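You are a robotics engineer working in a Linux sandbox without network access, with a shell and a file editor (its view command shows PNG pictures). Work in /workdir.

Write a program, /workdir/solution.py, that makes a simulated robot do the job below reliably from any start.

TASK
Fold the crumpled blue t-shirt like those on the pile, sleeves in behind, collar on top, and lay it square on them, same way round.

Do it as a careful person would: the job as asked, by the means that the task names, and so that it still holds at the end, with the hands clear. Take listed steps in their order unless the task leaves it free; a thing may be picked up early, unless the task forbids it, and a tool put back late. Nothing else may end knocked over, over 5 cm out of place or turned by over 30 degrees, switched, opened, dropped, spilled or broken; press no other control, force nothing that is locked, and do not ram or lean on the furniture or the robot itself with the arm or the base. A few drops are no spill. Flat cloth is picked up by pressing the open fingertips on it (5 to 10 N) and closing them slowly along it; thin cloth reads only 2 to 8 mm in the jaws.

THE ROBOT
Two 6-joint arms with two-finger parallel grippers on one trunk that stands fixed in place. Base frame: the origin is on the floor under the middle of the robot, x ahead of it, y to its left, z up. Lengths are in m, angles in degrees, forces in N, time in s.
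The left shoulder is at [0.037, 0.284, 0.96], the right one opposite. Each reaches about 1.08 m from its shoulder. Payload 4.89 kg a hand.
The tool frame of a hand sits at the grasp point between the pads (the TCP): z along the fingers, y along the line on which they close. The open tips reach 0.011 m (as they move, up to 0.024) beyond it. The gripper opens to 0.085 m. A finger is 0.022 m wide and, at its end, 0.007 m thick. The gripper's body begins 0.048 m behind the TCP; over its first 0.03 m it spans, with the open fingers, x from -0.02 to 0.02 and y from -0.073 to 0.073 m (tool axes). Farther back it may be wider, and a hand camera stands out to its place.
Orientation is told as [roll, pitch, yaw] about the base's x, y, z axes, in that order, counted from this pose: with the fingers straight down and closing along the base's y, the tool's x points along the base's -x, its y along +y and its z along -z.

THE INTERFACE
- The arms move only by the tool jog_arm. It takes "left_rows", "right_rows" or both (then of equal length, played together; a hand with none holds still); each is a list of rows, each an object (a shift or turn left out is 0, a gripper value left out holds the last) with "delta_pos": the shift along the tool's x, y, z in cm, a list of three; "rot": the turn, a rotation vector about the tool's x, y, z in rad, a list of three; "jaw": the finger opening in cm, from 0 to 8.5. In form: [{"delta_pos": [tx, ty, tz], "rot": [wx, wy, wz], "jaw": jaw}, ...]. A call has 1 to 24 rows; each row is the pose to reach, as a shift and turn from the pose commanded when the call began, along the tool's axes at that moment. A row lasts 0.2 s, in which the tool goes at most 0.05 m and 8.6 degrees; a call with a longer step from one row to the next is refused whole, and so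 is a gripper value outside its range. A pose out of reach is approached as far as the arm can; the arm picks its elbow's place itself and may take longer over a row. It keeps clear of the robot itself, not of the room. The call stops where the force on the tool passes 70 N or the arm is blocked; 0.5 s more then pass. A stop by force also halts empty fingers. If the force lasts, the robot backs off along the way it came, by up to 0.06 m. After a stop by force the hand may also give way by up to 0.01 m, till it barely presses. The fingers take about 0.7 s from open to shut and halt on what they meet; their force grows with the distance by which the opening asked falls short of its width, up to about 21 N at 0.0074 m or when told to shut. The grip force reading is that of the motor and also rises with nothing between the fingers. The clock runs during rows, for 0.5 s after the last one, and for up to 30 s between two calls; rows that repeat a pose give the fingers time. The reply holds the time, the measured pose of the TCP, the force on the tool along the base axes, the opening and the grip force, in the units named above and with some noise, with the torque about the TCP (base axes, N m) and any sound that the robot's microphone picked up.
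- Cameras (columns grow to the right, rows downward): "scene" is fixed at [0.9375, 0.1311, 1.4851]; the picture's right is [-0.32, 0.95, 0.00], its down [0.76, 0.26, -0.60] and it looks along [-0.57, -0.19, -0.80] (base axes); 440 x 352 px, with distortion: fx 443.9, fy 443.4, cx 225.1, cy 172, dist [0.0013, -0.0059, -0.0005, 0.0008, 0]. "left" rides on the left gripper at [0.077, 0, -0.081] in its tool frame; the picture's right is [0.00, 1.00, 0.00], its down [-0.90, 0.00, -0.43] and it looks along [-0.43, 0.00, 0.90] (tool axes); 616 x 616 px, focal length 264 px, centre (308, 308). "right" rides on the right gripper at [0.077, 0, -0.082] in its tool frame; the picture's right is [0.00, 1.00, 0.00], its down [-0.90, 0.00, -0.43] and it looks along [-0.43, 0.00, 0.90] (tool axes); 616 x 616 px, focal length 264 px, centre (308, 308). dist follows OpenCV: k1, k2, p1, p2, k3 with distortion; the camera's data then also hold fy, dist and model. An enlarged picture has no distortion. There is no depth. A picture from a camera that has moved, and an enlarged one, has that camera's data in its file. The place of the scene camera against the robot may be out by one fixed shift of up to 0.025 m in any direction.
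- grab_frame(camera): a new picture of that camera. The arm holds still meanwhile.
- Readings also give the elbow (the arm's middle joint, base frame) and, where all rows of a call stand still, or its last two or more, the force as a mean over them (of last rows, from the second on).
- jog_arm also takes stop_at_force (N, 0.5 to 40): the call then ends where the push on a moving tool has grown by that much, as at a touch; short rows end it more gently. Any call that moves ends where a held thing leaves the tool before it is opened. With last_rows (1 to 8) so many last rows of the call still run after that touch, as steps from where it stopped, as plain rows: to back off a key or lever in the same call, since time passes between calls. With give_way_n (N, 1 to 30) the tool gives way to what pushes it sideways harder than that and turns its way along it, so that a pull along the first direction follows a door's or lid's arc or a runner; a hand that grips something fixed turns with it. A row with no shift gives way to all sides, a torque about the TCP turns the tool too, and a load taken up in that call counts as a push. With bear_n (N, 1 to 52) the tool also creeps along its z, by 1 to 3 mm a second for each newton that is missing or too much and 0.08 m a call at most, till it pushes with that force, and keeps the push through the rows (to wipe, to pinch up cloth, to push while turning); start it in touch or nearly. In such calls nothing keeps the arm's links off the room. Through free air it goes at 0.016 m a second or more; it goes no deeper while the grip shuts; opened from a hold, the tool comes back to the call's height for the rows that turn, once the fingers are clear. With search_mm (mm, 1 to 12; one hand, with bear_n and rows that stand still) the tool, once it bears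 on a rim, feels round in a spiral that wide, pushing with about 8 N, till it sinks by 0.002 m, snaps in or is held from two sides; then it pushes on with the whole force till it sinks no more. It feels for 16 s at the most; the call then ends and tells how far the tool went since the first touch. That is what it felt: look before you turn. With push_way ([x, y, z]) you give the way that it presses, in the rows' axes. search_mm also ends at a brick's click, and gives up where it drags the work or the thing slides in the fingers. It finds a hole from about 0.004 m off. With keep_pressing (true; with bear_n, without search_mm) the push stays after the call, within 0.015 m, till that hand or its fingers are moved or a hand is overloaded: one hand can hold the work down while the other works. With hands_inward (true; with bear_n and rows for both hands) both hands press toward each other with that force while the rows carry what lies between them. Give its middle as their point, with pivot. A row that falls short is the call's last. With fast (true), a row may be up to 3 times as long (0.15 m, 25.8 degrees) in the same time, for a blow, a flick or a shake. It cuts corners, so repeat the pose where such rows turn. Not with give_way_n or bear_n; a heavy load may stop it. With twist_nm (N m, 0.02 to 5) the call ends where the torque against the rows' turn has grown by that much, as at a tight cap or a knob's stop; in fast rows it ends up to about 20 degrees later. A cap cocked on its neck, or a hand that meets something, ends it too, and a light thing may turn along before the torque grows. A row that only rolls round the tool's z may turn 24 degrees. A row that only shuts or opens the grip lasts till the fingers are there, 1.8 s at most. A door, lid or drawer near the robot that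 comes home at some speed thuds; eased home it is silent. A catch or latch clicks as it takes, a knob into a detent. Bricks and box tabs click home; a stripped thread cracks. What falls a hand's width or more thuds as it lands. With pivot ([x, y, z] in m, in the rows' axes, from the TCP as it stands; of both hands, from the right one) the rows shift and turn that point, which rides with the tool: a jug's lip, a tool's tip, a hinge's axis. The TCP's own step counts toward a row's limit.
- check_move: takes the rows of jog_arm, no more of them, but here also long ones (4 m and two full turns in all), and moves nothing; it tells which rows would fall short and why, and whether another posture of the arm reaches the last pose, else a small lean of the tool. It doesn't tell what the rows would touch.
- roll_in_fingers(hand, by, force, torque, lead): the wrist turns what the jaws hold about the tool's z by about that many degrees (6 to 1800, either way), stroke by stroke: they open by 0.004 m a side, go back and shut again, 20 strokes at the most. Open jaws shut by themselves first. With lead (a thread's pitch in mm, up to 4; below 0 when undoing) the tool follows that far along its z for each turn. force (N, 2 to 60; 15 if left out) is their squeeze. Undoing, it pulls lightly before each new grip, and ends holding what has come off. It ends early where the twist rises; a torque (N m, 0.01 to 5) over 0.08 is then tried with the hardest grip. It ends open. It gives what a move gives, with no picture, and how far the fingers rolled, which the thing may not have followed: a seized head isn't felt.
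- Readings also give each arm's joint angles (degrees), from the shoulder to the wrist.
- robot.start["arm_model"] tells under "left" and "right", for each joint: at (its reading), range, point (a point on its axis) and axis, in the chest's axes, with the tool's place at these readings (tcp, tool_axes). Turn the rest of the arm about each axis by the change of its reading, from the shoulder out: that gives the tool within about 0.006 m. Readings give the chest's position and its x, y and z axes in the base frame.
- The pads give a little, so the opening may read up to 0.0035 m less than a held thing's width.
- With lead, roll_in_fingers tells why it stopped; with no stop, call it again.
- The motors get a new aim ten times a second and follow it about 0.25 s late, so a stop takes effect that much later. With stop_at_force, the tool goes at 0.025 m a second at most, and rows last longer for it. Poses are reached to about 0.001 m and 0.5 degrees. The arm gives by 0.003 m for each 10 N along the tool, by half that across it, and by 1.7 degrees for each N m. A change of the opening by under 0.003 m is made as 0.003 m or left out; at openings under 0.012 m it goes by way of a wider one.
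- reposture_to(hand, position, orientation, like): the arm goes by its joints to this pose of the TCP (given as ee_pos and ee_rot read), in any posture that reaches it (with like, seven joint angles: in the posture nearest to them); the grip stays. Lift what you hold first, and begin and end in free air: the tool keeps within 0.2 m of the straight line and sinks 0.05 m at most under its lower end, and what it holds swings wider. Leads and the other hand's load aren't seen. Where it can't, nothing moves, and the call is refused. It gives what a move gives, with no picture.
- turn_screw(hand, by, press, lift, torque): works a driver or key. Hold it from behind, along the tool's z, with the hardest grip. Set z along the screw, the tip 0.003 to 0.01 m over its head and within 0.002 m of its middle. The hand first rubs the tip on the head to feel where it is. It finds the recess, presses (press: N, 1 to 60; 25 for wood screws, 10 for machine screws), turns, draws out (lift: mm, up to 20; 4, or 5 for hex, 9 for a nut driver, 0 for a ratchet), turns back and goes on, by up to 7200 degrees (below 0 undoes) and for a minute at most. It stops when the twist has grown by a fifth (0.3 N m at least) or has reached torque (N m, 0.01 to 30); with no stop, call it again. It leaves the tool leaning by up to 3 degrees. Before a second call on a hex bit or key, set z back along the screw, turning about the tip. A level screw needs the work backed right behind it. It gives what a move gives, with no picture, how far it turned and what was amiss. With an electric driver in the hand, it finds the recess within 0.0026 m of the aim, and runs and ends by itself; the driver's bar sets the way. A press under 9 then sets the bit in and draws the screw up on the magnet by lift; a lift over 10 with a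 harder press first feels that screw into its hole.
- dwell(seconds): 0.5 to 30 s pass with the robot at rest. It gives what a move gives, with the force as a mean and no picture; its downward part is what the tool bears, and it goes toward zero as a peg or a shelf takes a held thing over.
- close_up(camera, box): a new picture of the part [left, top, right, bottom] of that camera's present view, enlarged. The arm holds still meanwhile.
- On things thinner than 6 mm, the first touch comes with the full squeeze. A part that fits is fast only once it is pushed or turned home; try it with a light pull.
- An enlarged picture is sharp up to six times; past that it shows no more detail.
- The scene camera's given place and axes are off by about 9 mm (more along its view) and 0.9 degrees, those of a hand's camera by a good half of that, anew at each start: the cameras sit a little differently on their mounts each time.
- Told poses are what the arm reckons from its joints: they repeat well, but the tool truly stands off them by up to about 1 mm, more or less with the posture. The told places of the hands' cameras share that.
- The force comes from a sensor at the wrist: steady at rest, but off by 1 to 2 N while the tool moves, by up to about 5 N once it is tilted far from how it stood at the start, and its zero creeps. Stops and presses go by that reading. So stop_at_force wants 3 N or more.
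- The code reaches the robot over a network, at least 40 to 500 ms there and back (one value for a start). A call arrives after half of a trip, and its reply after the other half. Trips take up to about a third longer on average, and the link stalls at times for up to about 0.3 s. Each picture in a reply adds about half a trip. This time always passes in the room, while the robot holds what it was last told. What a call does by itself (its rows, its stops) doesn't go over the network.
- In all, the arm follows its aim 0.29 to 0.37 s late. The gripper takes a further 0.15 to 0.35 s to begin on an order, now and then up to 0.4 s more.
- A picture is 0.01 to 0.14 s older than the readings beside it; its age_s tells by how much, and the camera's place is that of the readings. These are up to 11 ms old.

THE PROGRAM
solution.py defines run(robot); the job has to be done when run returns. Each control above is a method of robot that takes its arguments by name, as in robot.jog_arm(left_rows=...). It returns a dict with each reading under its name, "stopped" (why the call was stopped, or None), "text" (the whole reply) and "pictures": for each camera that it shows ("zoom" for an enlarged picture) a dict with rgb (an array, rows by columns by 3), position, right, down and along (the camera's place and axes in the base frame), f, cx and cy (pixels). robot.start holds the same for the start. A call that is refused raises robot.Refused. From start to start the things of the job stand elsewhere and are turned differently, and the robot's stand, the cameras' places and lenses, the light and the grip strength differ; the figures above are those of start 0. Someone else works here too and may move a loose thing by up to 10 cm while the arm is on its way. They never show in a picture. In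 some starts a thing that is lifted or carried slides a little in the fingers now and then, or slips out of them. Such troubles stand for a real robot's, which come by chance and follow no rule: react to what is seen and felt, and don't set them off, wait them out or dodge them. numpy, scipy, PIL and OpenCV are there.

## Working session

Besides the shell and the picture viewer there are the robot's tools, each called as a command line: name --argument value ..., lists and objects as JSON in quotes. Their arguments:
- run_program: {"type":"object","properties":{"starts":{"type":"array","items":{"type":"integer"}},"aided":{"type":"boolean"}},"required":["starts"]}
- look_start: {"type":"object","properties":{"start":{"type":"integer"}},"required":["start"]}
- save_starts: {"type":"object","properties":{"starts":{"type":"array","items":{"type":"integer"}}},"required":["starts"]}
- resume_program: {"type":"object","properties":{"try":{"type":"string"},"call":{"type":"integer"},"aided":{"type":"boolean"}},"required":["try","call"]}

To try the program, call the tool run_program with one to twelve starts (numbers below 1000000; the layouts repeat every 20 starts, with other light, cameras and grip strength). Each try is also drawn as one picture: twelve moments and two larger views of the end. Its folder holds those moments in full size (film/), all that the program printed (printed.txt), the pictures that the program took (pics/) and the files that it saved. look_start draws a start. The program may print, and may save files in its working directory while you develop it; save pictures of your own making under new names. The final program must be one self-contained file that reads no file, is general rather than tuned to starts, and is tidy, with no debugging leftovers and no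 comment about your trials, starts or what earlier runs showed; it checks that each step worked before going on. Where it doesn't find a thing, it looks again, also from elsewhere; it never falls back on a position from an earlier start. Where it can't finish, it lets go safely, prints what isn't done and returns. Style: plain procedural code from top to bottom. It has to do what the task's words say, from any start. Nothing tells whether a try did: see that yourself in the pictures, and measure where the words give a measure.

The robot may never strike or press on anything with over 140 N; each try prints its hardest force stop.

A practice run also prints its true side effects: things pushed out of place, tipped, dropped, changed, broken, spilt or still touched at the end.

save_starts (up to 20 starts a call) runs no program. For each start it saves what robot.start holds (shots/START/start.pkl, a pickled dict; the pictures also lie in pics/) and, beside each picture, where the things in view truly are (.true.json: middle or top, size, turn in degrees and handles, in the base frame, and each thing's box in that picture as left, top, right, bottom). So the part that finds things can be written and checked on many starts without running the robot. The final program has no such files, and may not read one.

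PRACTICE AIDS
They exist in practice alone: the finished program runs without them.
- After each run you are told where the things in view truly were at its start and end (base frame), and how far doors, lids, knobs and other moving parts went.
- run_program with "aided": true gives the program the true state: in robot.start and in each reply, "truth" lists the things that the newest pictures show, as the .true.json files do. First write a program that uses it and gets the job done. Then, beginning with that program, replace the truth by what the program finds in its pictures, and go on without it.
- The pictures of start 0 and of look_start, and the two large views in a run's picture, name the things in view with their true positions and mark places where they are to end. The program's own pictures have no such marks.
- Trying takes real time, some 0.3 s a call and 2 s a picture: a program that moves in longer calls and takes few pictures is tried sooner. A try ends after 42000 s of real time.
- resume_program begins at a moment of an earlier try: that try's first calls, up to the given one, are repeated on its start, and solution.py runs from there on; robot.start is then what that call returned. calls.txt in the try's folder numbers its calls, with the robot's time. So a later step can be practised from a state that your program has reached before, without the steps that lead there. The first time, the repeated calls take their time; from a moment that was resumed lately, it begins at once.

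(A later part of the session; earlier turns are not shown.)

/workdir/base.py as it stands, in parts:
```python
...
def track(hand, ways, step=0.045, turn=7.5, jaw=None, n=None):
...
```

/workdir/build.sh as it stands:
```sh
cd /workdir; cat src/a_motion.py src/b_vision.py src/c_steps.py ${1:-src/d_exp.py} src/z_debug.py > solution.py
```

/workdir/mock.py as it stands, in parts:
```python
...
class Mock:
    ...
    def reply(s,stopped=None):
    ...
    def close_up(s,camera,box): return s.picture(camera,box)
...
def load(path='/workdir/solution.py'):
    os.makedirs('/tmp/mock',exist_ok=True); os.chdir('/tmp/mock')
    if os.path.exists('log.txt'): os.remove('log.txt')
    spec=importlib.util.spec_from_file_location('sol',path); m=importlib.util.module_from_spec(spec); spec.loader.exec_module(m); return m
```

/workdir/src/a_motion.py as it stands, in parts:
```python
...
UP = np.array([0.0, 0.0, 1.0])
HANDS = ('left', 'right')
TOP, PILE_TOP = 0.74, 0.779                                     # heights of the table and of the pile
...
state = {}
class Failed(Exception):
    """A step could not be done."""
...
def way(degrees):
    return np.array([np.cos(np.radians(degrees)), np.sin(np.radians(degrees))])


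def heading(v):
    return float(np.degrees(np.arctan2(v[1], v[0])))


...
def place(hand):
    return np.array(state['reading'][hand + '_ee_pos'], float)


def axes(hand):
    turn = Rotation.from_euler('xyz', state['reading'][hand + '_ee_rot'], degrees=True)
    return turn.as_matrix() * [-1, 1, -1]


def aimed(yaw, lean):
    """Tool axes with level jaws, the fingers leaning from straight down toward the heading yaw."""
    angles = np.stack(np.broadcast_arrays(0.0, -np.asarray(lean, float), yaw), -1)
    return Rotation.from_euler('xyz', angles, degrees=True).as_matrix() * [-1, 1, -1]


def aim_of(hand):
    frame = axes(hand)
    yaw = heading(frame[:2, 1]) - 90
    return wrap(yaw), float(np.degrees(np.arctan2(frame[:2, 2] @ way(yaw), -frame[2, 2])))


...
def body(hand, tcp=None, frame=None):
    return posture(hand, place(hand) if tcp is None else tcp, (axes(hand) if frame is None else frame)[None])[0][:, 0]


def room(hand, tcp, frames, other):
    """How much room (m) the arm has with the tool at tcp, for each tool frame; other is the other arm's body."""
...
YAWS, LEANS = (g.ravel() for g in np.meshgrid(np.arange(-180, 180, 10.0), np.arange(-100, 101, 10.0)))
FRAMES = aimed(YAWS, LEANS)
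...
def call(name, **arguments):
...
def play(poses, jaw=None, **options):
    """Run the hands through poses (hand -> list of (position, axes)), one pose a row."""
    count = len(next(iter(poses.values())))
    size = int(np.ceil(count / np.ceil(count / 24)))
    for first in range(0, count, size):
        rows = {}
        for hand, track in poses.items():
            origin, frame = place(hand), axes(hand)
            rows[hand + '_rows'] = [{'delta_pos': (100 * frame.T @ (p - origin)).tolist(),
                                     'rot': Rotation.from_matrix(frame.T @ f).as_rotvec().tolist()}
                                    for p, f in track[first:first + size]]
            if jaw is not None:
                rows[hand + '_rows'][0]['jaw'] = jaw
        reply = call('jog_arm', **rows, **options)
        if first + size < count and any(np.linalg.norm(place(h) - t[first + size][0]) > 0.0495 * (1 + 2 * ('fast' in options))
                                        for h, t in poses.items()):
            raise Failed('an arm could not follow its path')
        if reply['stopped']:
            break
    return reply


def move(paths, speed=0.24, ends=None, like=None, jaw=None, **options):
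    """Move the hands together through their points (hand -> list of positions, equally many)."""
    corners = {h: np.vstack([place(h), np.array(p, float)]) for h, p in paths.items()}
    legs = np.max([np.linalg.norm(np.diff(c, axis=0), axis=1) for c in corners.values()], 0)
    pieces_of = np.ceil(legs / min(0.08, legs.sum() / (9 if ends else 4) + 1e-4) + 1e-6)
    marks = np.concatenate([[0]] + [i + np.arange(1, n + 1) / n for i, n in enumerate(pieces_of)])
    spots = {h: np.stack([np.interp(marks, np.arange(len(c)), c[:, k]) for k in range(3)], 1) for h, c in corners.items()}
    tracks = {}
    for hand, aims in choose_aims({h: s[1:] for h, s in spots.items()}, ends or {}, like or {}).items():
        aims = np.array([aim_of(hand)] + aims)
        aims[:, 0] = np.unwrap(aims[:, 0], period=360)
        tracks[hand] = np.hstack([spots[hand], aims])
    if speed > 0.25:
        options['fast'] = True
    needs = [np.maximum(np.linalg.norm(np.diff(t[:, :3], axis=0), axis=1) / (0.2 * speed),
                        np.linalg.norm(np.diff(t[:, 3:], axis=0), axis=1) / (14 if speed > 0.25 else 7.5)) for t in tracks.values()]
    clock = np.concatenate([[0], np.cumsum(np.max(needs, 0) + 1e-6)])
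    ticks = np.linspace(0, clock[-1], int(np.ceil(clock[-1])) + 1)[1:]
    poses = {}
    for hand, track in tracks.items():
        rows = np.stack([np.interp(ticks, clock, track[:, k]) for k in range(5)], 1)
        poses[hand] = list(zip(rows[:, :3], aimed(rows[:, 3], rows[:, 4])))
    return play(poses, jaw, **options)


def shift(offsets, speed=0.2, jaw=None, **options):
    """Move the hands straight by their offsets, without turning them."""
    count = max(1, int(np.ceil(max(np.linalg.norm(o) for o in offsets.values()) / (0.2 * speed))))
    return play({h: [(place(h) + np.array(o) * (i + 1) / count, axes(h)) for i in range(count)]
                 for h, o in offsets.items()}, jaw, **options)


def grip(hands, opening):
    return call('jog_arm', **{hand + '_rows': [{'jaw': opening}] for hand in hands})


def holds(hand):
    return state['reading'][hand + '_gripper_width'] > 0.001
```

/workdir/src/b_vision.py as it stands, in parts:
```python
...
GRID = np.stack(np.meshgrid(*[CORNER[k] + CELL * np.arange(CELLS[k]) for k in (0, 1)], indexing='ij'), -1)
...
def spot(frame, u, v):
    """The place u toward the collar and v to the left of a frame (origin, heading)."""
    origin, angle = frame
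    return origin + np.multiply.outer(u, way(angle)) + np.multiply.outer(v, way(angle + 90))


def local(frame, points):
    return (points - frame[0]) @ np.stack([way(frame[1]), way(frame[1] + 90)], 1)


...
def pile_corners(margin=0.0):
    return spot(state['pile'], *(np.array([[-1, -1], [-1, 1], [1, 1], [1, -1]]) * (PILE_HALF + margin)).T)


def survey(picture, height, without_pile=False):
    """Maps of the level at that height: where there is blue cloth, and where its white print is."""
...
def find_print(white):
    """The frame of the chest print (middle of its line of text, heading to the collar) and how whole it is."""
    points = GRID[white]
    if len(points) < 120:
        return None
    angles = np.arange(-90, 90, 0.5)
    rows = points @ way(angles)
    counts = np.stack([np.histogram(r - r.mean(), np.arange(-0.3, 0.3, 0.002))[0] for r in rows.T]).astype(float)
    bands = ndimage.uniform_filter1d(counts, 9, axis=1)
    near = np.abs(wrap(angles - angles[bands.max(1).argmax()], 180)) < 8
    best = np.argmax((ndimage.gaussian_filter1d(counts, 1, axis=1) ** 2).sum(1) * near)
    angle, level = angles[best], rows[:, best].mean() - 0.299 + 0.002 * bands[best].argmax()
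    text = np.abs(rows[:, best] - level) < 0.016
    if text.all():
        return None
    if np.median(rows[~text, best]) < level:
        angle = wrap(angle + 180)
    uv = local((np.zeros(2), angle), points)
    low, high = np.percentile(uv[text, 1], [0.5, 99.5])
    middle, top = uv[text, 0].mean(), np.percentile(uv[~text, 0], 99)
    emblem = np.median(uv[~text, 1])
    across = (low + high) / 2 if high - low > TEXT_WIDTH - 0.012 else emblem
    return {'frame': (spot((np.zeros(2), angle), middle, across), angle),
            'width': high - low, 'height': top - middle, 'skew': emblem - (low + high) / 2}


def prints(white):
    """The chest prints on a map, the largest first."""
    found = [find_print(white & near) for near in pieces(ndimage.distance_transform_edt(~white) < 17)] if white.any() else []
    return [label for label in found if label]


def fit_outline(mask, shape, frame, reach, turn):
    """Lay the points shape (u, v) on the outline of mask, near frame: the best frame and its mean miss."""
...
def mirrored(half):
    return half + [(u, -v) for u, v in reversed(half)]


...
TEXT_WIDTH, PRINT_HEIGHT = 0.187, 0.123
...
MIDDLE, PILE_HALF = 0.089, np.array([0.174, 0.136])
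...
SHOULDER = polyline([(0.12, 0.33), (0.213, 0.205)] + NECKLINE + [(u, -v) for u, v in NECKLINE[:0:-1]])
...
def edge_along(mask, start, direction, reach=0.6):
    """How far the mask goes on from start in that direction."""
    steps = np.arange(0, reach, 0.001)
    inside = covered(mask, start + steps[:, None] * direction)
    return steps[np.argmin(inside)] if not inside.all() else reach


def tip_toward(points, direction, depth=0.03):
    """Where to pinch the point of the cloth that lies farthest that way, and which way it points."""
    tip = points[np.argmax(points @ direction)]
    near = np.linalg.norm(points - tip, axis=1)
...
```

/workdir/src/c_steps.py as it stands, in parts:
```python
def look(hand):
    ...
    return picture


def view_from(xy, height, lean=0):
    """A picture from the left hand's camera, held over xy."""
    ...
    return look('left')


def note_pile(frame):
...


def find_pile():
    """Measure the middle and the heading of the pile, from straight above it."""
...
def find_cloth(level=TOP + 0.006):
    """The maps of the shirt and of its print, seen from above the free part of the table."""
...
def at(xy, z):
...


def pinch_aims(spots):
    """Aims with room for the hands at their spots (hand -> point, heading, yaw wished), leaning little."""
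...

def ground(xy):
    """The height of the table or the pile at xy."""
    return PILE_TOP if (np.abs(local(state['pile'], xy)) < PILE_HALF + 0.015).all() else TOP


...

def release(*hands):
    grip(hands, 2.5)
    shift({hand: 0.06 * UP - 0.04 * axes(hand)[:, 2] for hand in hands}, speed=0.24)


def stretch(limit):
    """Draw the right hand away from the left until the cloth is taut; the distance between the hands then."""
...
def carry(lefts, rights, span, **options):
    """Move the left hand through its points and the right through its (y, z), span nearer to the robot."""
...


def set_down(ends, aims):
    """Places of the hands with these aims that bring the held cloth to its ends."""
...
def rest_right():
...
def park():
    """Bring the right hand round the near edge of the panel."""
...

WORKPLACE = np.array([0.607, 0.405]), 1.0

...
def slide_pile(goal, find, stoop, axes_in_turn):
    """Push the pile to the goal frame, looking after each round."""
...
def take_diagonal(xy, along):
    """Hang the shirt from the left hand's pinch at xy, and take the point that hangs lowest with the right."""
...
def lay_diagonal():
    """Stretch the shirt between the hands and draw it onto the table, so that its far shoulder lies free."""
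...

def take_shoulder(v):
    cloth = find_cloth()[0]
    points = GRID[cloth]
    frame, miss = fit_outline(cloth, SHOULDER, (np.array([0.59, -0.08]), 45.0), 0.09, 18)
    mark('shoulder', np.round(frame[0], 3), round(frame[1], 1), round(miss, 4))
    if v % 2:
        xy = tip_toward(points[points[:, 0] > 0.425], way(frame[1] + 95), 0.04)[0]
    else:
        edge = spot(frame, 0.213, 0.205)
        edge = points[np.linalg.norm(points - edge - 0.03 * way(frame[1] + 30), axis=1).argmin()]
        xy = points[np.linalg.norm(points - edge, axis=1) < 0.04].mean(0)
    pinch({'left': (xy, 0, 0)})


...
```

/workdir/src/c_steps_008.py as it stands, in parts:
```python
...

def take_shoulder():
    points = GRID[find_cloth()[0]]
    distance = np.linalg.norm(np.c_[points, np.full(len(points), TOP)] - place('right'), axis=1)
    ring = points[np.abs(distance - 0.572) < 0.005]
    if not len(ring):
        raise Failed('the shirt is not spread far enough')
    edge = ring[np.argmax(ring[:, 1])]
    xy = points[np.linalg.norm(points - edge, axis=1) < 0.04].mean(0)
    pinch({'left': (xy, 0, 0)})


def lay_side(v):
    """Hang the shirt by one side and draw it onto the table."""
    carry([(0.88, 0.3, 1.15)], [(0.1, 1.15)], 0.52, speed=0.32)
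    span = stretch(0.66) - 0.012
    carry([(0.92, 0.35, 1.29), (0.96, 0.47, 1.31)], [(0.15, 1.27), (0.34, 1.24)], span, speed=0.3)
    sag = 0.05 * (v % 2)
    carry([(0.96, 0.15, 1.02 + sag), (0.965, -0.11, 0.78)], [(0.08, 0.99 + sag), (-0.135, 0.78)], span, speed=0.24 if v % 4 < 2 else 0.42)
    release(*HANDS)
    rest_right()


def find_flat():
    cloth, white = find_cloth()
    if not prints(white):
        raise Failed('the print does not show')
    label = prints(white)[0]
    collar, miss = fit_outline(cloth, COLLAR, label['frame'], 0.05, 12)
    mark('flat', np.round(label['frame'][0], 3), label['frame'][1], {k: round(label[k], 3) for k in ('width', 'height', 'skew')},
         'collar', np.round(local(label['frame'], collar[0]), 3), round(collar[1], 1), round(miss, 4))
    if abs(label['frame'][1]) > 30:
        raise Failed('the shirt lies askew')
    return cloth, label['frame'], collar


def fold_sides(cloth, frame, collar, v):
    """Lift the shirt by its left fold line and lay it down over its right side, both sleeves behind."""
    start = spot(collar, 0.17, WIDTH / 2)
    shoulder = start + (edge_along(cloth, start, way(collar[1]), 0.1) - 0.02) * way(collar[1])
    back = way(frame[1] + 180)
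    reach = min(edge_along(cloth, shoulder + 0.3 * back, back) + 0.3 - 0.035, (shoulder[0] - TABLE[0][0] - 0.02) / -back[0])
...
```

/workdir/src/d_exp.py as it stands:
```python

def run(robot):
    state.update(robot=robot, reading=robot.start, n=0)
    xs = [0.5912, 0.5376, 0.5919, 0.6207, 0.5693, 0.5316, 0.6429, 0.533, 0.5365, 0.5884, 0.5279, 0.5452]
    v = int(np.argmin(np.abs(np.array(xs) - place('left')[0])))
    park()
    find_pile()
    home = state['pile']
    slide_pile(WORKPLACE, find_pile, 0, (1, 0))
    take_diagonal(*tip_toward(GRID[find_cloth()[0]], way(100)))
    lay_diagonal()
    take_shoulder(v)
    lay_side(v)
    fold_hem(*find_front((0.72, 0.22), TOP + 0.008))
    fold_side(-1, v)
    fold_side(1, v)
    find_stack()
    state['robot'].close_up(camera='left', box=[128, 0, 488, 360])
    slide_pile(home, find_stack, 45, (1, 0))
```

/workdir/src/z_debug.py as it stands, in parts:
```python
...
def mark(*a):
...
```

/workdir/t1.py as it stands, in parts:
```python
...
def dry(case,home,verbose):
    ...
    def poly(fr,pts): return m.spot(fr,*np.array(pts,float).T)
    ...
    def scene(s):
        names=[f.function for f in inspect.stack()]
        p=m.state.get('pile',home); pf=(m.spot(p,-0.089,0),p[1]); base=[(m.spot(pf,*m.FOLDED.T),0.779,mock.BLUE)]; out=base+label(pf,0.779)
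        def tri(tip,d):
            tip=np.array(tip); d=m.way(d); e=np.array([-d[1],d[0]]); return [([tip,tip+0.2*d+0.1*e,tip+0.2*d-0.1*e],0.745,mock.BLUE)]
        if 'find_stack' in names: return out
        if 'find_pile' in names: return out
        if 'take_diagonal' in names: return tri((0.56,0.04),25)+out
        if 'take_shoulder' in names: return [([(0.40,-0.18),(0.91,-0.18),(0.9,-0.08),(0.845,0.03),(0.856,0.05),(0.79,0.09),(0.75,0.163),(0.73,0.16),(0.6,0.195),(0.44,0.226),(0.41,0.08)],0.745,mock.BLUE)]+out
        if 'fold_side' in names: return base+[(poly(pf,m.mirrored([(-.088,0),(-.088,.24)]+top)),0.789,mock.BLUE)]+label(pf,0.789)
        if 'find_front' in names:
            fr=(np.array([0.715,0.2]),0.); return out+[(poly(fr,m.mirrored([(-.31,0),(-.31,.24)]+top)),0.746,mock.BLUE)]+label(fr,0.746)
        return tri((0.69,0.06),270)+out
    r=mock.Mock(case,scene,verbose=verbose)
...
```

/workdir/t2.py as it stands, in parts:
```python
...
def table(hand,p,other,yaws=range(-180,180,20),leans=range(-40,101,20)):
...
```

```bash
cd /workdir && cp src/c_steps.py src/c_steps_010.py && python3 - <<'E'
s=open('src/a_motion.py').read()
old=s[s.index("        reply = call('jog_arm', **rows, **options)"):s.index("def move(")]
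new='''        reply = call('jog_arm', **rows, **options)
        if reply['stopped'] and 'stop_at_force' in options:
            break
        if any(np.linalg.norm(place(hand) - track[first:first + size][-1][0]) > 0.015 for hand, track in poses.items()):
            raise Failed('an arm could not follow its path')
    return reply


'''
s=s.replace(old,new)
open('src/a_motion.py','w').write(s)

s=open('src/c_steps.py').read()
old=s[s.index("def ground(xy):"):s.index("def release(")]
new='''def ground(xy, margin=0.0):
    """The height of the table or the pile at xy."""
    return PILE_TOP if (np.abs(local(state['pile'], xy)) < PILE_HALF + margin).all() else TOP


def pinch(spots, opening=3.5, depth=0.0, force=4, lift=0.04):
    """Pinch up the cloth at the spots (hand -> xy, heading that the jaws close across, yaw wished or None)."""
    aims = pinch_aims({hand: (at(xy, ground(xy) + 0.025), along, yaw) for hand, (xy, along, yaw) in spots.items()})
    frames = {hand: aimed(*aim) for hand, aim in aims.items()}
    touch = {hand: at(spots[hand][0], TOP) - 0.0235 * f[:, 2] + 0.011 * abs(f[2, 0]) * UP for hand, f in frames.items()}
    above = {hand: ground(xy, 0.08) - TOP + depth + 0.012 for hand, (xy, _, _) in spots.items()}
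    paths = {hand: [p + (above[hand] + 0.06) * UP, p + above[hand] * UP] for hand, p in touch.items()}
    if 'right' in spots and place('right')[0] < 0.35:
        for hand, p in touch.items():
            paths[hand].insert(0, (0.42, max(p[1], 0.1), 0.98) if hand == 'right' else (place(hand) + p) / 2 + 0.05 * UP)
    move(paths, speed=0.4, ends=aims, like=aims, jaw=opening)
    for hand in spots:
        play({hand: [(touch[hand] + d * UP, frames[hand]) for d in np.arange(above[hand] - 0.004, -0.0101, -0.004)]}, stop_at_force=force)
        mark('pinch', hand, np.round(spots[hand][0], 3), aims[hand], 'z %.4f' % (place(hand)[2] - touch[hand][2]))
    grip(spots, 0)
    shift({hand: lift * UP for hand in spots}, speed=0.1)
    mark('held', *[(hand, state['reading'][hand + '_gripper_width']) for hand in spots])
    if not all(holds(hand) for hand in spots):
        raise Failed('the fingers caught no cloth')


'''
s=s.replace(old,new)
s=s.replace("WORKPLACE = np.array([0.607, 0.405]), 1.0","WORKPLACE = np.array([0.598, 0.415]), 4.0")
s=s[:s.index("def take_shoulder(v):")]+'''def take_shoulder():
    cloth = find_cloth()[0]
    points = GRID[cloth]
    frame, miss = fit_outline(cloth, SHOULDER, (np.array([0.59, -0.08]), 45.0), 0.09, 18)
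    mark('shoulder', np.round(frame[0], 3), round(frame[1], 1), round(miss, 4))
    edge = points[np.linalg.norm(points - spot(frame, 0.213, 0.205) - 0.03 * way(frame[1] + 30), axis=1).argmin()]
    pinch({'left': (points[np.linalg.norm(points - edge, axis=1) < 0.04].mean(0), 0, 0)})


def lay_side(v):
    """Hang the shirt by one side and draw it onto the table."""
    carry([(0.84, 0.28, 1.15)], [(0.1, 1.15)], 0.48, speed=0.32)
    span = stretch(0.66) - 0.012
    far = 0.35 + span
    carry([(far - 0.03, 0.33, 1.34), (far, 0.47, 1.33)], [(0.15, 1.3), (0.34, 1.28)], span)
    if v % 2:
        call('dwell', seconds=1.5)
    carry([(far, 0.36, 1.25), (far, 0.13, 1.02), (far, -0.11, 0.78)], [(0.28, 1.21), (0.06, 1.0), (-0.165, 0.78)], span, speed=0.24 if v % 4 < 2 else 0.18)
    release('left')


def find_front(over, level, without_pile=False):
    """The map of the cloth and the shirt's print, seen from above."""
    cloth, white = survey(view_from(over, level + 0.5), level, without_pile)
    labels = [label for label in prints(white) if label['width'] > 0.08]
    if not labels:
        raise Failed('the print does not show')
    label = labels[0]
    mark('front', np.round(label['frame'][0], 3), label['frame'][1], {k: round(label[k], 3) for k in ('width', 'height', 'skew')})
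    if abs(label['frame'][1]) > 30:
        raise Failed('the shirt lies askew')
    return cloth, label


CROSS, FOLD = -0.082, 0.136


def take_cross():
    """Take both ends of the cross fold, drawing the shirt to where the right hand reaches its end."""
    cloth, label = find_front((0.72, 0.08), TOP + 0.006, without_pile=True)
    frame = label['frame']
    sides = {'left': 0.2, 'right': 0.028 - min(0.24, edge_along(cloth, spot(frame, CROSS, 0), way(frame[1] - 90)))}
    sides['left'] = min(sides['left'], edge_along(GRID[..., 1] < pile_corners()[:, 1].min() - 0.02, spot(frame, CROSS, 0), way(frame[1] + 90)))
    mark('sides', sides)
    pinch({'left': (spot(frame, CROSS, sides['left']), frame[1] + 90, -90)}, lift=0.06)
    goal = np.array([0.54, -0.01])
    drag = at(goal - spot(frame, CROSS, sides['right']), 0)
    move({hand: [place(hand) + drag] for hand in HANDS}, speed=0.15, like={hand: aim_of(hand) for hand in HANDS})
    release('right')
    pinch({'right': (goal, frame[1] + 90, 70)})
    return sides


def lay_cross(sides, v):
    """Hang the shirt by its cross fold and lay it on the pile, over its own lower part."""
    pile, like = state['pile'], {'left': (-90, 0), 'right': (60, 40)}
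    near = -PILE_HALF[0] + 0.012

    def places(u, z, slack=0.0):
        return {hand: at(spot(pile, near + u, side - np.sign(side) * slack - 0.07), PILE_TOP + z) for hand, side in sides.items()}

    move({hand: [at(0.5 * place(hand)[:2] + 0.5 * p[:2], 0.95), p] for hand, p in places(0.2, 0.39, 0.025).items()}, like=like)
    span = stretch(sides['left'] - sides['right'] + 0.04) - 0.008
    sides = {'left': sides['left'], 'right': sides['left'] - span}
    move({hand: [p] for hand, p in places(0.39, 0.4).items()}, speed=0.18, like=like)
    if v % 2:
        call('dwell', seconds=1.0)
    look('scene')
    aims = pinch_aims({hand: (p, pile[1] + 90, like[hand][0]) for hand, p in places(0, 0.04).items()})
    ends = set_down(places(0.004, 0.016), aims)
    move({hand: [places(0.32, 0.345)[hand], ends[hand] + at(0.04 * way(pile[1]), 0.025), ends[hand]] for hand in HANDS}, speed=0.18, ends=aims, like=like)
    release(*HANDS)
    rest_right()


def fold_sides(v):
    """Hang the shirt by its left fold line and lay it on the pile over its right side, both sleeves behind."""
    pile = state['pile']
    label = find_front(spot(pile, -0.07, -0.03), PILE_TOP + 0.008)[1]
    frame = label['frame']
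    stations = {'left': 0.185, 'right': max(CROSS + 0.018, local(frame, spot(pile, -PILE_HALF[0] + 0.027, 0.07))[0])}
    pinch({'left': (spot(frame, stations['left'], FOLD), frame[1] + 90 * (v // 4 % 3 == 1), -150),
           'right': (spot(frame, stations['right'], FOLD), frame[1] + 90, 80)}, depth=0.012, force=5, lift=0.03)
    like = {'left': aim_of('left'), 'right': (80, 60)}

    def places(side, z):
        return {hand: at(spot(pile, u - CROSS - PILE_HALF[0], side), PILE_TOP + z) for hand, u in stations.items()}

    def follow(track, **options):
        move({hand: [places(*p)[hand] for p in track] for hand in HANDS}, like=like, **options)

    follow([(0.0, 0.2), (-0.04, 0.5), (0.085, 0.52)])
    if v % 2:
        call('dwell', seconds=1.0)
    look('scene')
    turn = 2 * FOLD + 0.01
    follow([(0.02, 0.47), (-FOLD - 0.05, turn), (-FOLD + 0.02, turn)], speed=0.16)
    look('scene')
    aims = pinch_aims({hand: (p, heading(axes(hand)[:2, 1]) + 90, aim_of(hand)[0]) for hand, p in places(FOLD, 0.05).items()})
    ends = set_down(places(FOLD, 0.025), aims)
    move({hand: [ends[hand] + at(-0.04 * way(pile[1] + 90), 0.03), ends[hand]] for hand in HANDS}, speed=0.16, ends=aims, like=like)
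    release(*HANDS)
    rest_right()


def find_stack():
    frame = find_front(state['pile'][0], PILE_TOP + 0.02)[1]['frame']
    note_pile((spot(frame, MIDDLE, 0), frame[1]))
'''
open('src/c_steps.py','w').write(s)

s=open('src/b_vision.py').read()
s=s.replace("""    across = (low + high) / 2 if high - low > TEXT_WIDTH - 0.012 else emblem
""","""    across = (low + high) / 2 if high - low > TEXT_WIDTH - 0.008 else high - TEXT_WIDTH / 2
""").replace("'skew': emblem - (low + high) / 2}","'skew': emblem - across}")
open('src/b_vision.py','w').write(s)

open('src/d_exp.py','w').write('''

def run(robot):
    state.update(robot=robot, reading=robot.start, n=0)
    xs = [0.5912, 0.5376, 0.5919, 0.6207, 0.5693, 0.5316, 0.6429, 0.533, 0.5365, 0.5884, 0.5279, 0.5452]
    v = int(np.argmin(np.abs(np.array(xs) - place('left')[0])))
    park()
    find_pile()
    home = state['pile']
    slide_pile(WORKPLACE, find_pile, 0, (1, 0))
    take_diagonal(*tip_toward(GRID[find_cloth()[0]], way(100)))
    lay_diagonal()
    take_shoulder()
    lay_side(v)
    lay_cross(take_cross(), v)
    fold_sides(v)
    find_front(state['pile'][0], PILE_TOP + 0.02)
    state['robot'].close_up(camera='left', box=[128, 0, 488, 360])
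    slide_pile(home, find_stack, 45, (1, 0))
''')
s=open('t1.py').read()
old=s[s.index("        if 'fold_side' in names"):s.index("        return tri((0.69,0.06),270)+out")]
new='''        if 'fold_sides' in names:
            pf=(m.spot(pf,0.006,-0.07),pf[1]); return base+[(poly(pf,m.mirrored([(-.082,0),(-.082,.24)]+top)),0.787,mock.BLUE)]+label(pf,0.787)
        if 'take_cross' in names:
            fr=(np.array([0.76,0.04]),0.); return out+[(poly(fr,[(-.35,-.19),(-.35,.24)]+top+[(.24,-.18)]),0.746,mock.BLUE)]+label(fr,0.746)
        if 'find_front' in names: return out
'''
open('t1.py','w').write(s.replace(old,new))
E
sh build.sh && python3 -W ignore t1.py 1 0 5
```

```text
1 t=2 3 r[ 0.32 -0.23  1.06](0,0) BAD {'right panel': (0.008, 0)}
2 t=3 3 r[ 0.28 -0.2   1.1 ](20,0) 
3 t=5 7 l[0.72 0.47 1.22](-90,0) 
5 t=8 6 l[0.69 0.69 0.82](-93,0) 
6 t=12 17 l[0.68 0.58 0.83](-89,0) 
7 t=15 8 l[0.91 0.43 0.82](1,0) 
8 t=19 16 l[0.81 0.43 0.83](4,0) 
9 t=21 7 l[0.6  0.33 1.22](-90,0) 
11 t=23 4 l[0.68 0.16 1.28](-90,11) 
13 t=26 7 l[0.69 0.04 0.78](-80,0) 
14 t=28 5 l[0.69 0.04 0.76](-80,0) 
15 t=31 1 l[0.69 0.04 0.76](-80,0) 
16 t=32 2 l[0.69 0.04 0.8 ](-80,0) 
17 t=36 13 l[0.52 0.18 1.56](-70,50) r[ 0.3  -0.22  1.12](20,0) 
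18 t=40 15 l[0.97 0.27 1.02](-70,40) r[0.42 0.1  1.1 ](30,15) 
20 t=42 7 r[0.57 0.05 0.78](-10,30) 
21 t=45 5 r[0.57 0.05 0.76](-10,30) 
22 t=47 1 r[0.57 0.05 0.76](-10,30) 
23 t=48 2 r[0.57 0.05 0.8 ](-10,30) 
24 t=51 9 l[0.94 0.38 1.2 ](-30,40) r[0.39 0.14 1.18](50,40) 
25 t=54 6 r[0.29 0.1  1.18](50,40) 
26 t=56 4 l[0.95 0.47 1.3 ](-30,50) r[0.31 0.22 1.28](50,40) 
27 t=59 13 l[ 0.98 -0.09  0.85](-30,50) r[ 0.29 -0.14  0.93](50,20) 
28 t=62 1 l[ 0.98 -0.09  0.85](-30,50) 
29 t=63 2 l[ 0.95 -0.07  0.94](-30,50) 
30 t=65 8 l[0.68 0.16 1.28](-90,11) 
32 t=69 10 l[0.62 0.18 0.78](0,0) 
33 t=71 5 l[0.62 0.18 0.76](0,0) 
34 t=74 1 l[0.62 0.18 0.76](0,0) 
35 t=75 2 l[0.62 0.18 0.8 ](0,0) 
36 t=77 7 l[0.84 0.28 1.15](-20,30) r[0.4  0.1  1.15](50,40) 
37 t=80 6 r[0.29 0.06 1.15](50,40) 
38 t=84 12 l[0.93 0.47 1.33](-40,100) r[0.37 0.34 1.28](50,40) 
39 t=89 22 l[ 0.93 -0.11  0.78](-30,40) r[ 0.35 -0.16  0.78](60,10) BAD {'arms': (0.005, 4)}
40 t=91 1 l[ 0.93 -0.11  0.78](-30,40) 
41 t=92 2 l[ 0.9  -0.1   0.87](-30,40) 
42 t=95 8 l[0.72 0.   1.25](-90,0) BAD {'left reach': (-0.024, 7)}
44 t=98 7 l[0.68 0.24 0.81](-90,0) 
45 t=102 15 l[0.68 0.24 0.75](-90,0) 
46 t=105 1 l[0.68 0.24 0.75](-90,0) 
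47 t=106 3 l[0.68 0.24 0.81](-90,0) 
48 t=108 7 l[0.54 0.35 0.81](-90,0) r[ 0.21 -0.06  0.78](50,-20) 
49 t=111 1 r[ 0.21 -0.06  0.78](50,-20) 
50 t=112 3 r[ 0.22 -0.05  0.88](50,-20) 
51 t=115 9 r[0.54 0.   0.78](110,-30) 
52 t=118 5 r[0.54 0.   0.76](110,-30) 
53 t=120 1 r[0.54 0.   0.76](110,-30) 
54 t=121 2 r[0.54 0.   0.8 ](110,-30) 
55 t=125 16 l[0.63 0.51 1.17](-90,0) r[0.65 0.21 1.17](160,-40) 
56 t=128 3 r[0.65 0.16 1.17](160,-40) 
57 t=130 7 l[0.82 0.55 1.18](-90,-10) r[0.84 0.2  1.18](180,-70) 
59 t=136 23 l[0.43 0.53 0.81](-90,0) r[0.46 0.18 0.81](90,0) 
60 t=138 1 l[0.43 0.53 0.81](-90,0) r[0.46 0.18 0.81](90,0) 
61 t=140 3 l[0.43 0.53 0.91](-90,0) r[0.46 0.18 0.91](90,0) 
62 t=142 7 r[ 0.29 -0.16  1.08](30,10) 
63 t=144 6 l[0.53 0.3  1.29](-90,0) 
65 t=150 21 l[0.7  0.48 0.83](170,0) r[0.45 0.46 0.83](90,20) 
66 t=155 18 l[0.7  0.48 0.75](170,0) 
67 t=160 18 r[0.45 0.46 0.76](90,20) 
68 t=162 1 l[0.7  0.48 0.75](170,0) r[0.45 0.46 0.76](90,20) 
69 t=164 2 l[0.7  0.48 0.78](170,0) r[0.45 0.46 0.79](90,20) 
70 t=168 15 l[0.69 0.5  1.3 ](160,-20) r[0.44 0.48 1.3 ](80,70) 
72 t=172 14 l[0.7  0.3  1.06](150,0) r[0.45 0.28 1.06](80,40) 
74 t=175 12 l[0.68 0.55 0.82](150,0) r[0.43 0.52 0.82](80,40) 
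75 t=178 1 l[0.68 0.55 0.82](150,0) r[0.43 0.52 0.82](80,40) 
76 t=179 3 l[0.68 0.55 0.92](150,0) r[0.43 0.5  0.91](80,40) 
77 t=182 9 r[ 0.29 -0.16  1.08](20,0) 
78 t=186 18 l[0.6  0.33 1.3 ](-90,0) 
81 t=190 7 l[0.6  0.23 0.82](-86,-40) 
82 t=194 16 l[0.58 0.34 0.83](-90,-40) 
83 t=196 9 l[0.38 0.52 0.82](0,0) 
84 t=201 17 l[0.49 0.53 0.83](-3,0) 
85 t=203 7 l[0.7  0.43 1.3 ](-90,0) 
case 0 think 8 t 203
== pile [(([0.702, 0.516]), (-3.0), (0.002))]
== push 1 -0.106 3.6 [267.   0.] 0.029
== push 0 -0.101 3.2 [361.   0.] 0.029
== pile [(([0.6  , 0.407]), (3.6), (0.002))]
== pinch left [0.692 0.039] ((-80.0), (0.0)) z -0.0080
== held ('left', 0.003)
== pinch right [0.582 0.052] ((-10.0), (30.0)) z -0.0081
== held ('right', 0.003)
== span 0.708 None None
== shoulder [ 0.623 -0.095] 46.8 0.0043
== pinch left [0.616 0.175] ((0.0), (0.0)) z -0.0080
== held ('left', 0.003)
== span 0.588 None None
== tight 0.005 4
== tight -0.073 1
== front [0.76 0.04] 0.0 {'width': (0.188), 'height': (0.124), 'skew': (0.0)}
== sides {'left': 0.2, 'right': (-0.156)}
== pinch left [0.678 0.24 ] ((-90.0), (0.0)) z -0.0090
== held ('left', 0.003)
== pinch right [ 0.54 -0.01] ((110.0), (-30.0)) z -0.0080
== held ('right', 0.003)
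== span 0.36 None None
== front [0.521 0.331] 3.5 {'width': (0.186), 'height': (0.123), 'skew': (-0.0)}
== pinch left [0.697 0.478] ((170.0), (0.0)) z -0.0090
== pinch right [0.449 0.463] ((90.0), (20.0)) z -0.0089
== held ('left', 0.003) ('right', 0.003)
== front [0.514 0.397] 3.5 {'width': (0.179), 'height': (0.12), 'skew': (0.005)}
== push 1 0.102 -3.2 [274. -40.] 0.015
== push 0 0.106 -3.2 [0. 0.] 0.029
== front [0.615 0.507] -3.0 {'width': (0.179), 'height': (0.119), 'skew': (0.005)}
40 t=92 22 l[ 0.93 -0.11  0.78](-30,40) r[ 0.35 -0.17  0.78](60,10) BAD {'arms': (0.005, 4)}
43 t=98 8 l[0.72 0.   1.25](-90,0) BAD {'left reach': (-0.024, 7)}
case 5 think 8 t 205
== tight 0.005 4
== tight -0.073 1
== tight 0.009 4
```

```bash
cd /workdir && cat > t7.py <<'E'
import mock, numpy as np
m=mock.load(); m.state['reading']=mock.Mock(0).start
far=m.body('left')+9
def best(pl,pr,maxlean=100):
    rl=m.room('left',np.array(pl),m.FRAMES,far); rr=m.room('right',np.array(pr),m.FRAMES,far)
    ks=[k for k in np.where((rl>0.02)&(abs(m.LEANS)<=maxlean)&(m.LEANS>=0))[0] if m.YAWS[k]%20==0 and m.LEANS[k]%20==0]
    out=(-1,)
    for k in ks:
        r=m.room('right',np.array(pr),m.FRAMES,m.body('left',np.array(pl),m.FRAMES[k]))
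        sc=np.minimum(r,0.04)-1e-4*abs(m.LEANS)-1e-4*abs(m.LEANS[k])-(m.LEANS<0); j=sc.argmax()
        if sc[j]>out[0]: out=(sc[j],float(round(r[j],3)),(int(m.YAWS[k]),int(m.LEANS[k])),(int(m.YAWS[j]),int(m.LEANS[j])))
    return out[1:]
if __name__=='__main__':
  m.note_pile((np.array([0.6,0.415]),4.))
  for xl in (0.9,0.96):
    for yl in (0.4,0.47,0.56):
        for yr,zr in ((0.28,1.28),(0.34,1.28),(0.34,1.24),(0.4,1.26)):
            pl=np.array([xl,yl,1.33]); pr=np.array([xl-np.sqrt(0.6**2-(yl-yr)**2-(1.33-zr)**2),yr,zr])
            print(pl,pr.round(2),best(pl,pr))
E
python3 -W ignore t7.py
```

```text
[0.9  0.4  1.33] [0.31 0.28 1.28] (0.029, (-40, 100), (70, 10))
[0.9  0.4  1.33] [0.31 0.34 1.28] (0.001, (-40, 100), (40, 20))
[0.9  0.4  1.33] [0.31 0.34 1.24] (-0.003, (0, 60), (150, 70))
[0.9  0.4  1.33] [0.3  0.4  1.26] (-0.01, (20, 60), (140, 70))
[0.9  0.47 1.33] [0.33 0.28 1.28] (0.057, (-40, 100), (20, 20))
[0.9  0.47 1.33] [0.32 0.34 1.28] (0.053, (60, 100), (30, 30))
[0.9  0.47 1.33] [0.32 0.34 1.24] (0.024, (60, 100), (30, 20))
[0.9  0.47 1.33] [0.31 0.4  1.26] (0.042, (60, 100), (50, 30))
[0.9  0.56 1.33] [0.37 0.28 1.28] (0.036, (-20, 100), (40, 20))
[0.9  0.56 1.33] [0.34 0.34 1.28] (0.007, (60, 100), (50, 20))
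[0.9  0.56 1.33] [0.35 0.34 1.24] (0.002, (20, 60), (140, 70))
[0.9  0.56 1.33] [0.33 0.4  1.26] (0.004, (60, 100), (40, 30))
[0.96 0.4  1.33] [0.37 0.28 1.28] (0.055, (-40, 100), (30, 20))
[0.96 0.4  1.33] [0.37 0.34 1.28] (0.027, (-40, 100), (30, 30))
[0.96 0.4  1.33] [0.37 0.34 1.24] (0.001, (-40, 100), (30, 20))
[0.96 0.4  1.33] [0.36 0.4  1.26] (0.003, (-40, 100), (50, 30))
[0.96 0.47 1.33] [0.39 0.28 1.28] (0.013, (-40, 80), (20, 20))
[0.96 0.47 1.33] [0.38 0.34 1.28] (-0.024, (40, 100), (40, 20))
[0.96 0.47 1.33] [0.38 0.34 1.24] (-0.028, (0, 60), (140, 60))
[0.96 0.47 1.33] [0.37 0.4  1.26] (-0.032, (40, 100), (30, 30))
[0.96 0.56 1.33] [0.43 0.28 1.28] (0.045, (-20, 100), (50, 20))
[0.96 0.56 1.33] [0.4  0.34 1.28] (0.002, (-20, 100), (20, 30))
[0.96 0.56 1.33] [0.41 0.34 1.24] (-0.012, (-20, 100), (30, 20))
[0.96 0.56 1.33] [0.39 0.4  1.26] (-0.044, (-20, 100), (30, 30))
```

```bash
cd /workdir && python3 - <<'E'
s=open('src/c_steps.py').read()
old=s[s.index("    far = 0.35 + span\n"):s.index("    release('left')\n\n\ndef find_front")]
new='''    far = (0.35, 0.28)[v // 2 % 2] + span
    carry([(far - 0.03, 0.33, 1.34), (far - 0.02, 0.47, 1.33)], [(0.15, 1.3), (0.295, 1.285)], span)
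    if v % 2:
        call('dwell', seconds=1.5)
    carry([(far - 0.01, 0.33, 1.22), (far, -0.11, 0.78)], [(0.19, 1.19), (-0.165, 0.78)], span, speed=0.2)
'''
s=s.replace(old,new)
old=s[s.index("def find_front("):s.index("CROSS, FOLD =")]
new='''def read_print(white):
    labels = [label for label in prints(white) if label['width'] > 0.08]
    if not labels:
        raise Failed('the print does not show')
    label = labels[0]
    mark('front', np.round(label['frame'][0], 3), label['frame'][1], {k: round(label[k], 3) for k in ('width', 'height', 'skew')})
    if abs(label['frame'][1]) > 30:
        raise Failed('the shirt lies askew')
    return label


def find_front(over, level):
    """The map of the cloth and the shirt's print, seen from above."""
    cloth, white = survey(view_from(over, level + 0.5), level)
    return cloth, read_print(white)


'''
s=s.replace(old,new)
s=s.replace("""    cloth, label = find_front((0.72, 0.08), TOP + 0.006, without_pile=True)
    frame = label['frame']
""","""    cloth, white = find_cloth()
    frame = read_print(white)['frame']
""")
s=s.replace("pinch({'right': (goal, frame[1] + 90, 70)})","pinch({'right': (goal, frame[1], 10)})")
s=s.replace("{'left': (-90, 0), 'right': (60, 40)}","{'left': (-90, 0), 'right': (40, 40)}")
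s=s.replace("(p, pile[1] + 90, like[hand][0]) for hand, p in places(0, 0.04)","(p, like[hand][0], like[hand][0]) for hand, p in places(0, 0.04)")
open('src/c_steps.py','w').write(s)
E
sh build.sh && python3 -W ignore t1.py 0 0 1 2 3 5 6 7 8 | cut -c1-150;  python3 -W ignore t1.py 1 2 | sed -n '34,72p'
```

```text
1 t=2 3 r[ 0.32 -0.23  1.06](0,0) BAD {'right panel': (0.008, 0)}
case 0 think 6 t 203
case 1 think 7 t 228
50 t=113 13 l[0.54 0.35 0.81](-90,0) r[ 0.15 -0.06  0.78](20,0) BAD {'right stand': (0.003, 10)}
51 t=115 1 r[ 0.15 -0.06  0.78](20,0) BAD {'right stand': (0.005, 0)}
case 2 think 6 t 207
50 t=113 13 l[0.54 0.35 0.81](-90,0) r[ 0.15 -0.06  0.78](20,0) BAD {'right stand': (0.003, 10)}
51 t=115 1 r[ 0.15 -0.06  0.78](20,0) BAD {'right stand': (0.005, 0)}
case 3 think 6 t 208
case 5 think 6 t 205
50 t=113 13 l[0.54 0.35 0.81](-90,0) r[ 0.15 -0.06  0.78](20,0) BAD {'right stand': (0.003, 10)}
51 t=115 1 r[ 0.15 -0.06  0.78](20,0) BAD {'right stand': (0.005, 0)}
case 6 think 6 t 203
55 t=123 13 l[0.54 0.35 0.81](-90,0) r[ 0.15 -0.06  0.78](20,0) BAD {'right stand': (0.003, 10)}
56 t=126 1 r[ 0.15 -0.06  0.78](20,0) BAD {'right stand': (0.005, 0)}
case 7 think 6 t 224
1 t=2 3 r[ 0.67 -0.38  1.11](0,0) BAD {'right panel': (-0.001, 0)}
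case 8 think 6 t 206
39 t=86 12 l[0.84 0.47 1.33](-40,100) r[0.29 0.29 1.29](50,40) 
40 t=89 13 l[0.85 0.22 1.11](-30,40) r[0.29 0.1  1.08](60,40) 
41 t=92 12 l[ 0.86 -0.11  0.78](-30,40) r[ 0.28 -0.16  0.78](60,0) 
42 t=95 1 l[ 0.86 -0.11  0.78](-30,40) 
43 t=96 2 l[ 0.83 -0.1   0.87](-30,40) 
44 t=98 8 l[0.68 0.16 1.28](-90,11) 
46 t=101 7 l[0.68 0.24 0.81](-90,0) 
47 t=106 15 l[0.68 0.24 0.75](-90,0) 
48 t=108 1 l[0.68 0.24 0.75](-90,0) 
49 t=110 3 l[0.68 0.24 0.81](-90,0) 
50 t=113 13 l[0.54 0.35 0.81](-90,0) r[ 0.15 -0.06  0.78](20,0) BAD {'right stand': (0.003, 10)}
51 t=115 1 r[ 0.15 -0.06  0.78](20,0) BAD {'right stand': (0.005, 0)}
52 t=117 3 r[ 0.15 -0.06  0.88](20,0) 
53 t=120 10 r[ 0.53 -0.    0.78](-40,30) 
54 t=123 5 r[ 0.53 -0.    0.76](-40,30) 
55 t=125 1 r[ 0.53 -0.    0.76](-40,30) 
56 t=126 2 r[ 0.53 -0.    0.8 ](-40,30) 
57 t=130 13 l[0.63 0.52 1.17](-90,0) r[0.65 0.22 1.17](30,40) 
58 t=132 3 r[0.65 0.17 1.17](11,40) 
59 t=134 6 l[0.82 0.56 1.18](-90,-10) r[0.84 0.22 1.18](10,70) 
61 t=139 17 l[0.43 0.53 0.81](-90,0) r[0.46 0.19 0.81](40,0) 
62 t=141 1 l[0.43 0.53 0.81](-90,0) r[0.46 0.19 0.81](40,0) 
63 t=143 3 l[0.43 0.53 0.91](-90,0) r[0.46 0.19 0.91](40,0) 
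64 t=145 5 r[ 0.29 -0.16  1.08](20,10) 
65 t=147 6 l[0.53 0.3  1.29](-90,0) 
67 t=152 22 l[0.7  0.49 0.83](170,0) r[0.45 0.46 0.83](90,20) 
68 t=158 18 l[0.7  0.49 0.75](170,0) 
69 t=163 18 r[0.45 0.46 0.76](90,20) 
70 t=165 1 l[0.7  0.49 0.75](170,0) r[0.45 0.46 0.76](90,20) 
71 t=167 2 l[0.7  0.49 0.78](170,0) r[0.45 0.46 0.79](90,20) 
72 t=170 15 l[0.69 0.51 1.3 ](170,-20) r[0.44 0.49 1.3 ](80,70) 
74 t=175 14 l[0.7  0.31 1.06](150,0) r[0.45 0.29 1.06](70,50) 
76 t=178 13 l[0.68 0.56 0.82](150,0) r[0.43 0.53 0.82](70,40) 
77 t=181 1 l[0.68 0.56 0.82](150,0) r[0.43 0.53 0.82](70,40) 
78 t=182 3 l[0.68 0.56 0.92](150,0) r[0.42 0.51 0.91](70,40) 
79 t=185 9 r[ 0.29 -0.16  1.08](20,0) 
80 t=189 18 l[0.6  0.34 1.3 ](-90,0) 
83 t=193 7 l[0.61 0.24 0.82](-86,-40) 
84 t=197 18 l[0.6  0.37 0.83](-87,-40) 
```

```bash
cd /workdir && python3 - <<'E'
s=open('src/c_steps.py').read()
s=s.replace("""    goal = np.array([0.54, -0.01])
    drag = at(goal - spot(frame, CROSS, sides['right']), 0)
    move({hand: [place(hand) + drag] for hand in HANDS}, speed=0.15, like={hand: aim_of(hand) for hand in HANDS})
    release('right')
    pinch({'right': (goal, frame[1], 10)})
""","""    end = spot(frame, CROSS, sides['right'])
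    goal = np.array([np.clip(0.54, end[0] + 0.205 - place('right')[0], end[0]), 0.0])
    move({hand: [place(hand) + at(goal - end, 0)] for hand in HANDS}, speed=0.15, like={hand: aim_of(hand) for hand in HANDS})
    release('right')
    pinch({'right': (goal, frame[1], 10)})
""")
open('src/c_steps.py','w').write(s)
E
sh build.sh && python3 -W ignore t1.py 0 2 4 | cut -c1-150
```

```text
case 2 think 6 t 205
case 4 think 6 t 218
```

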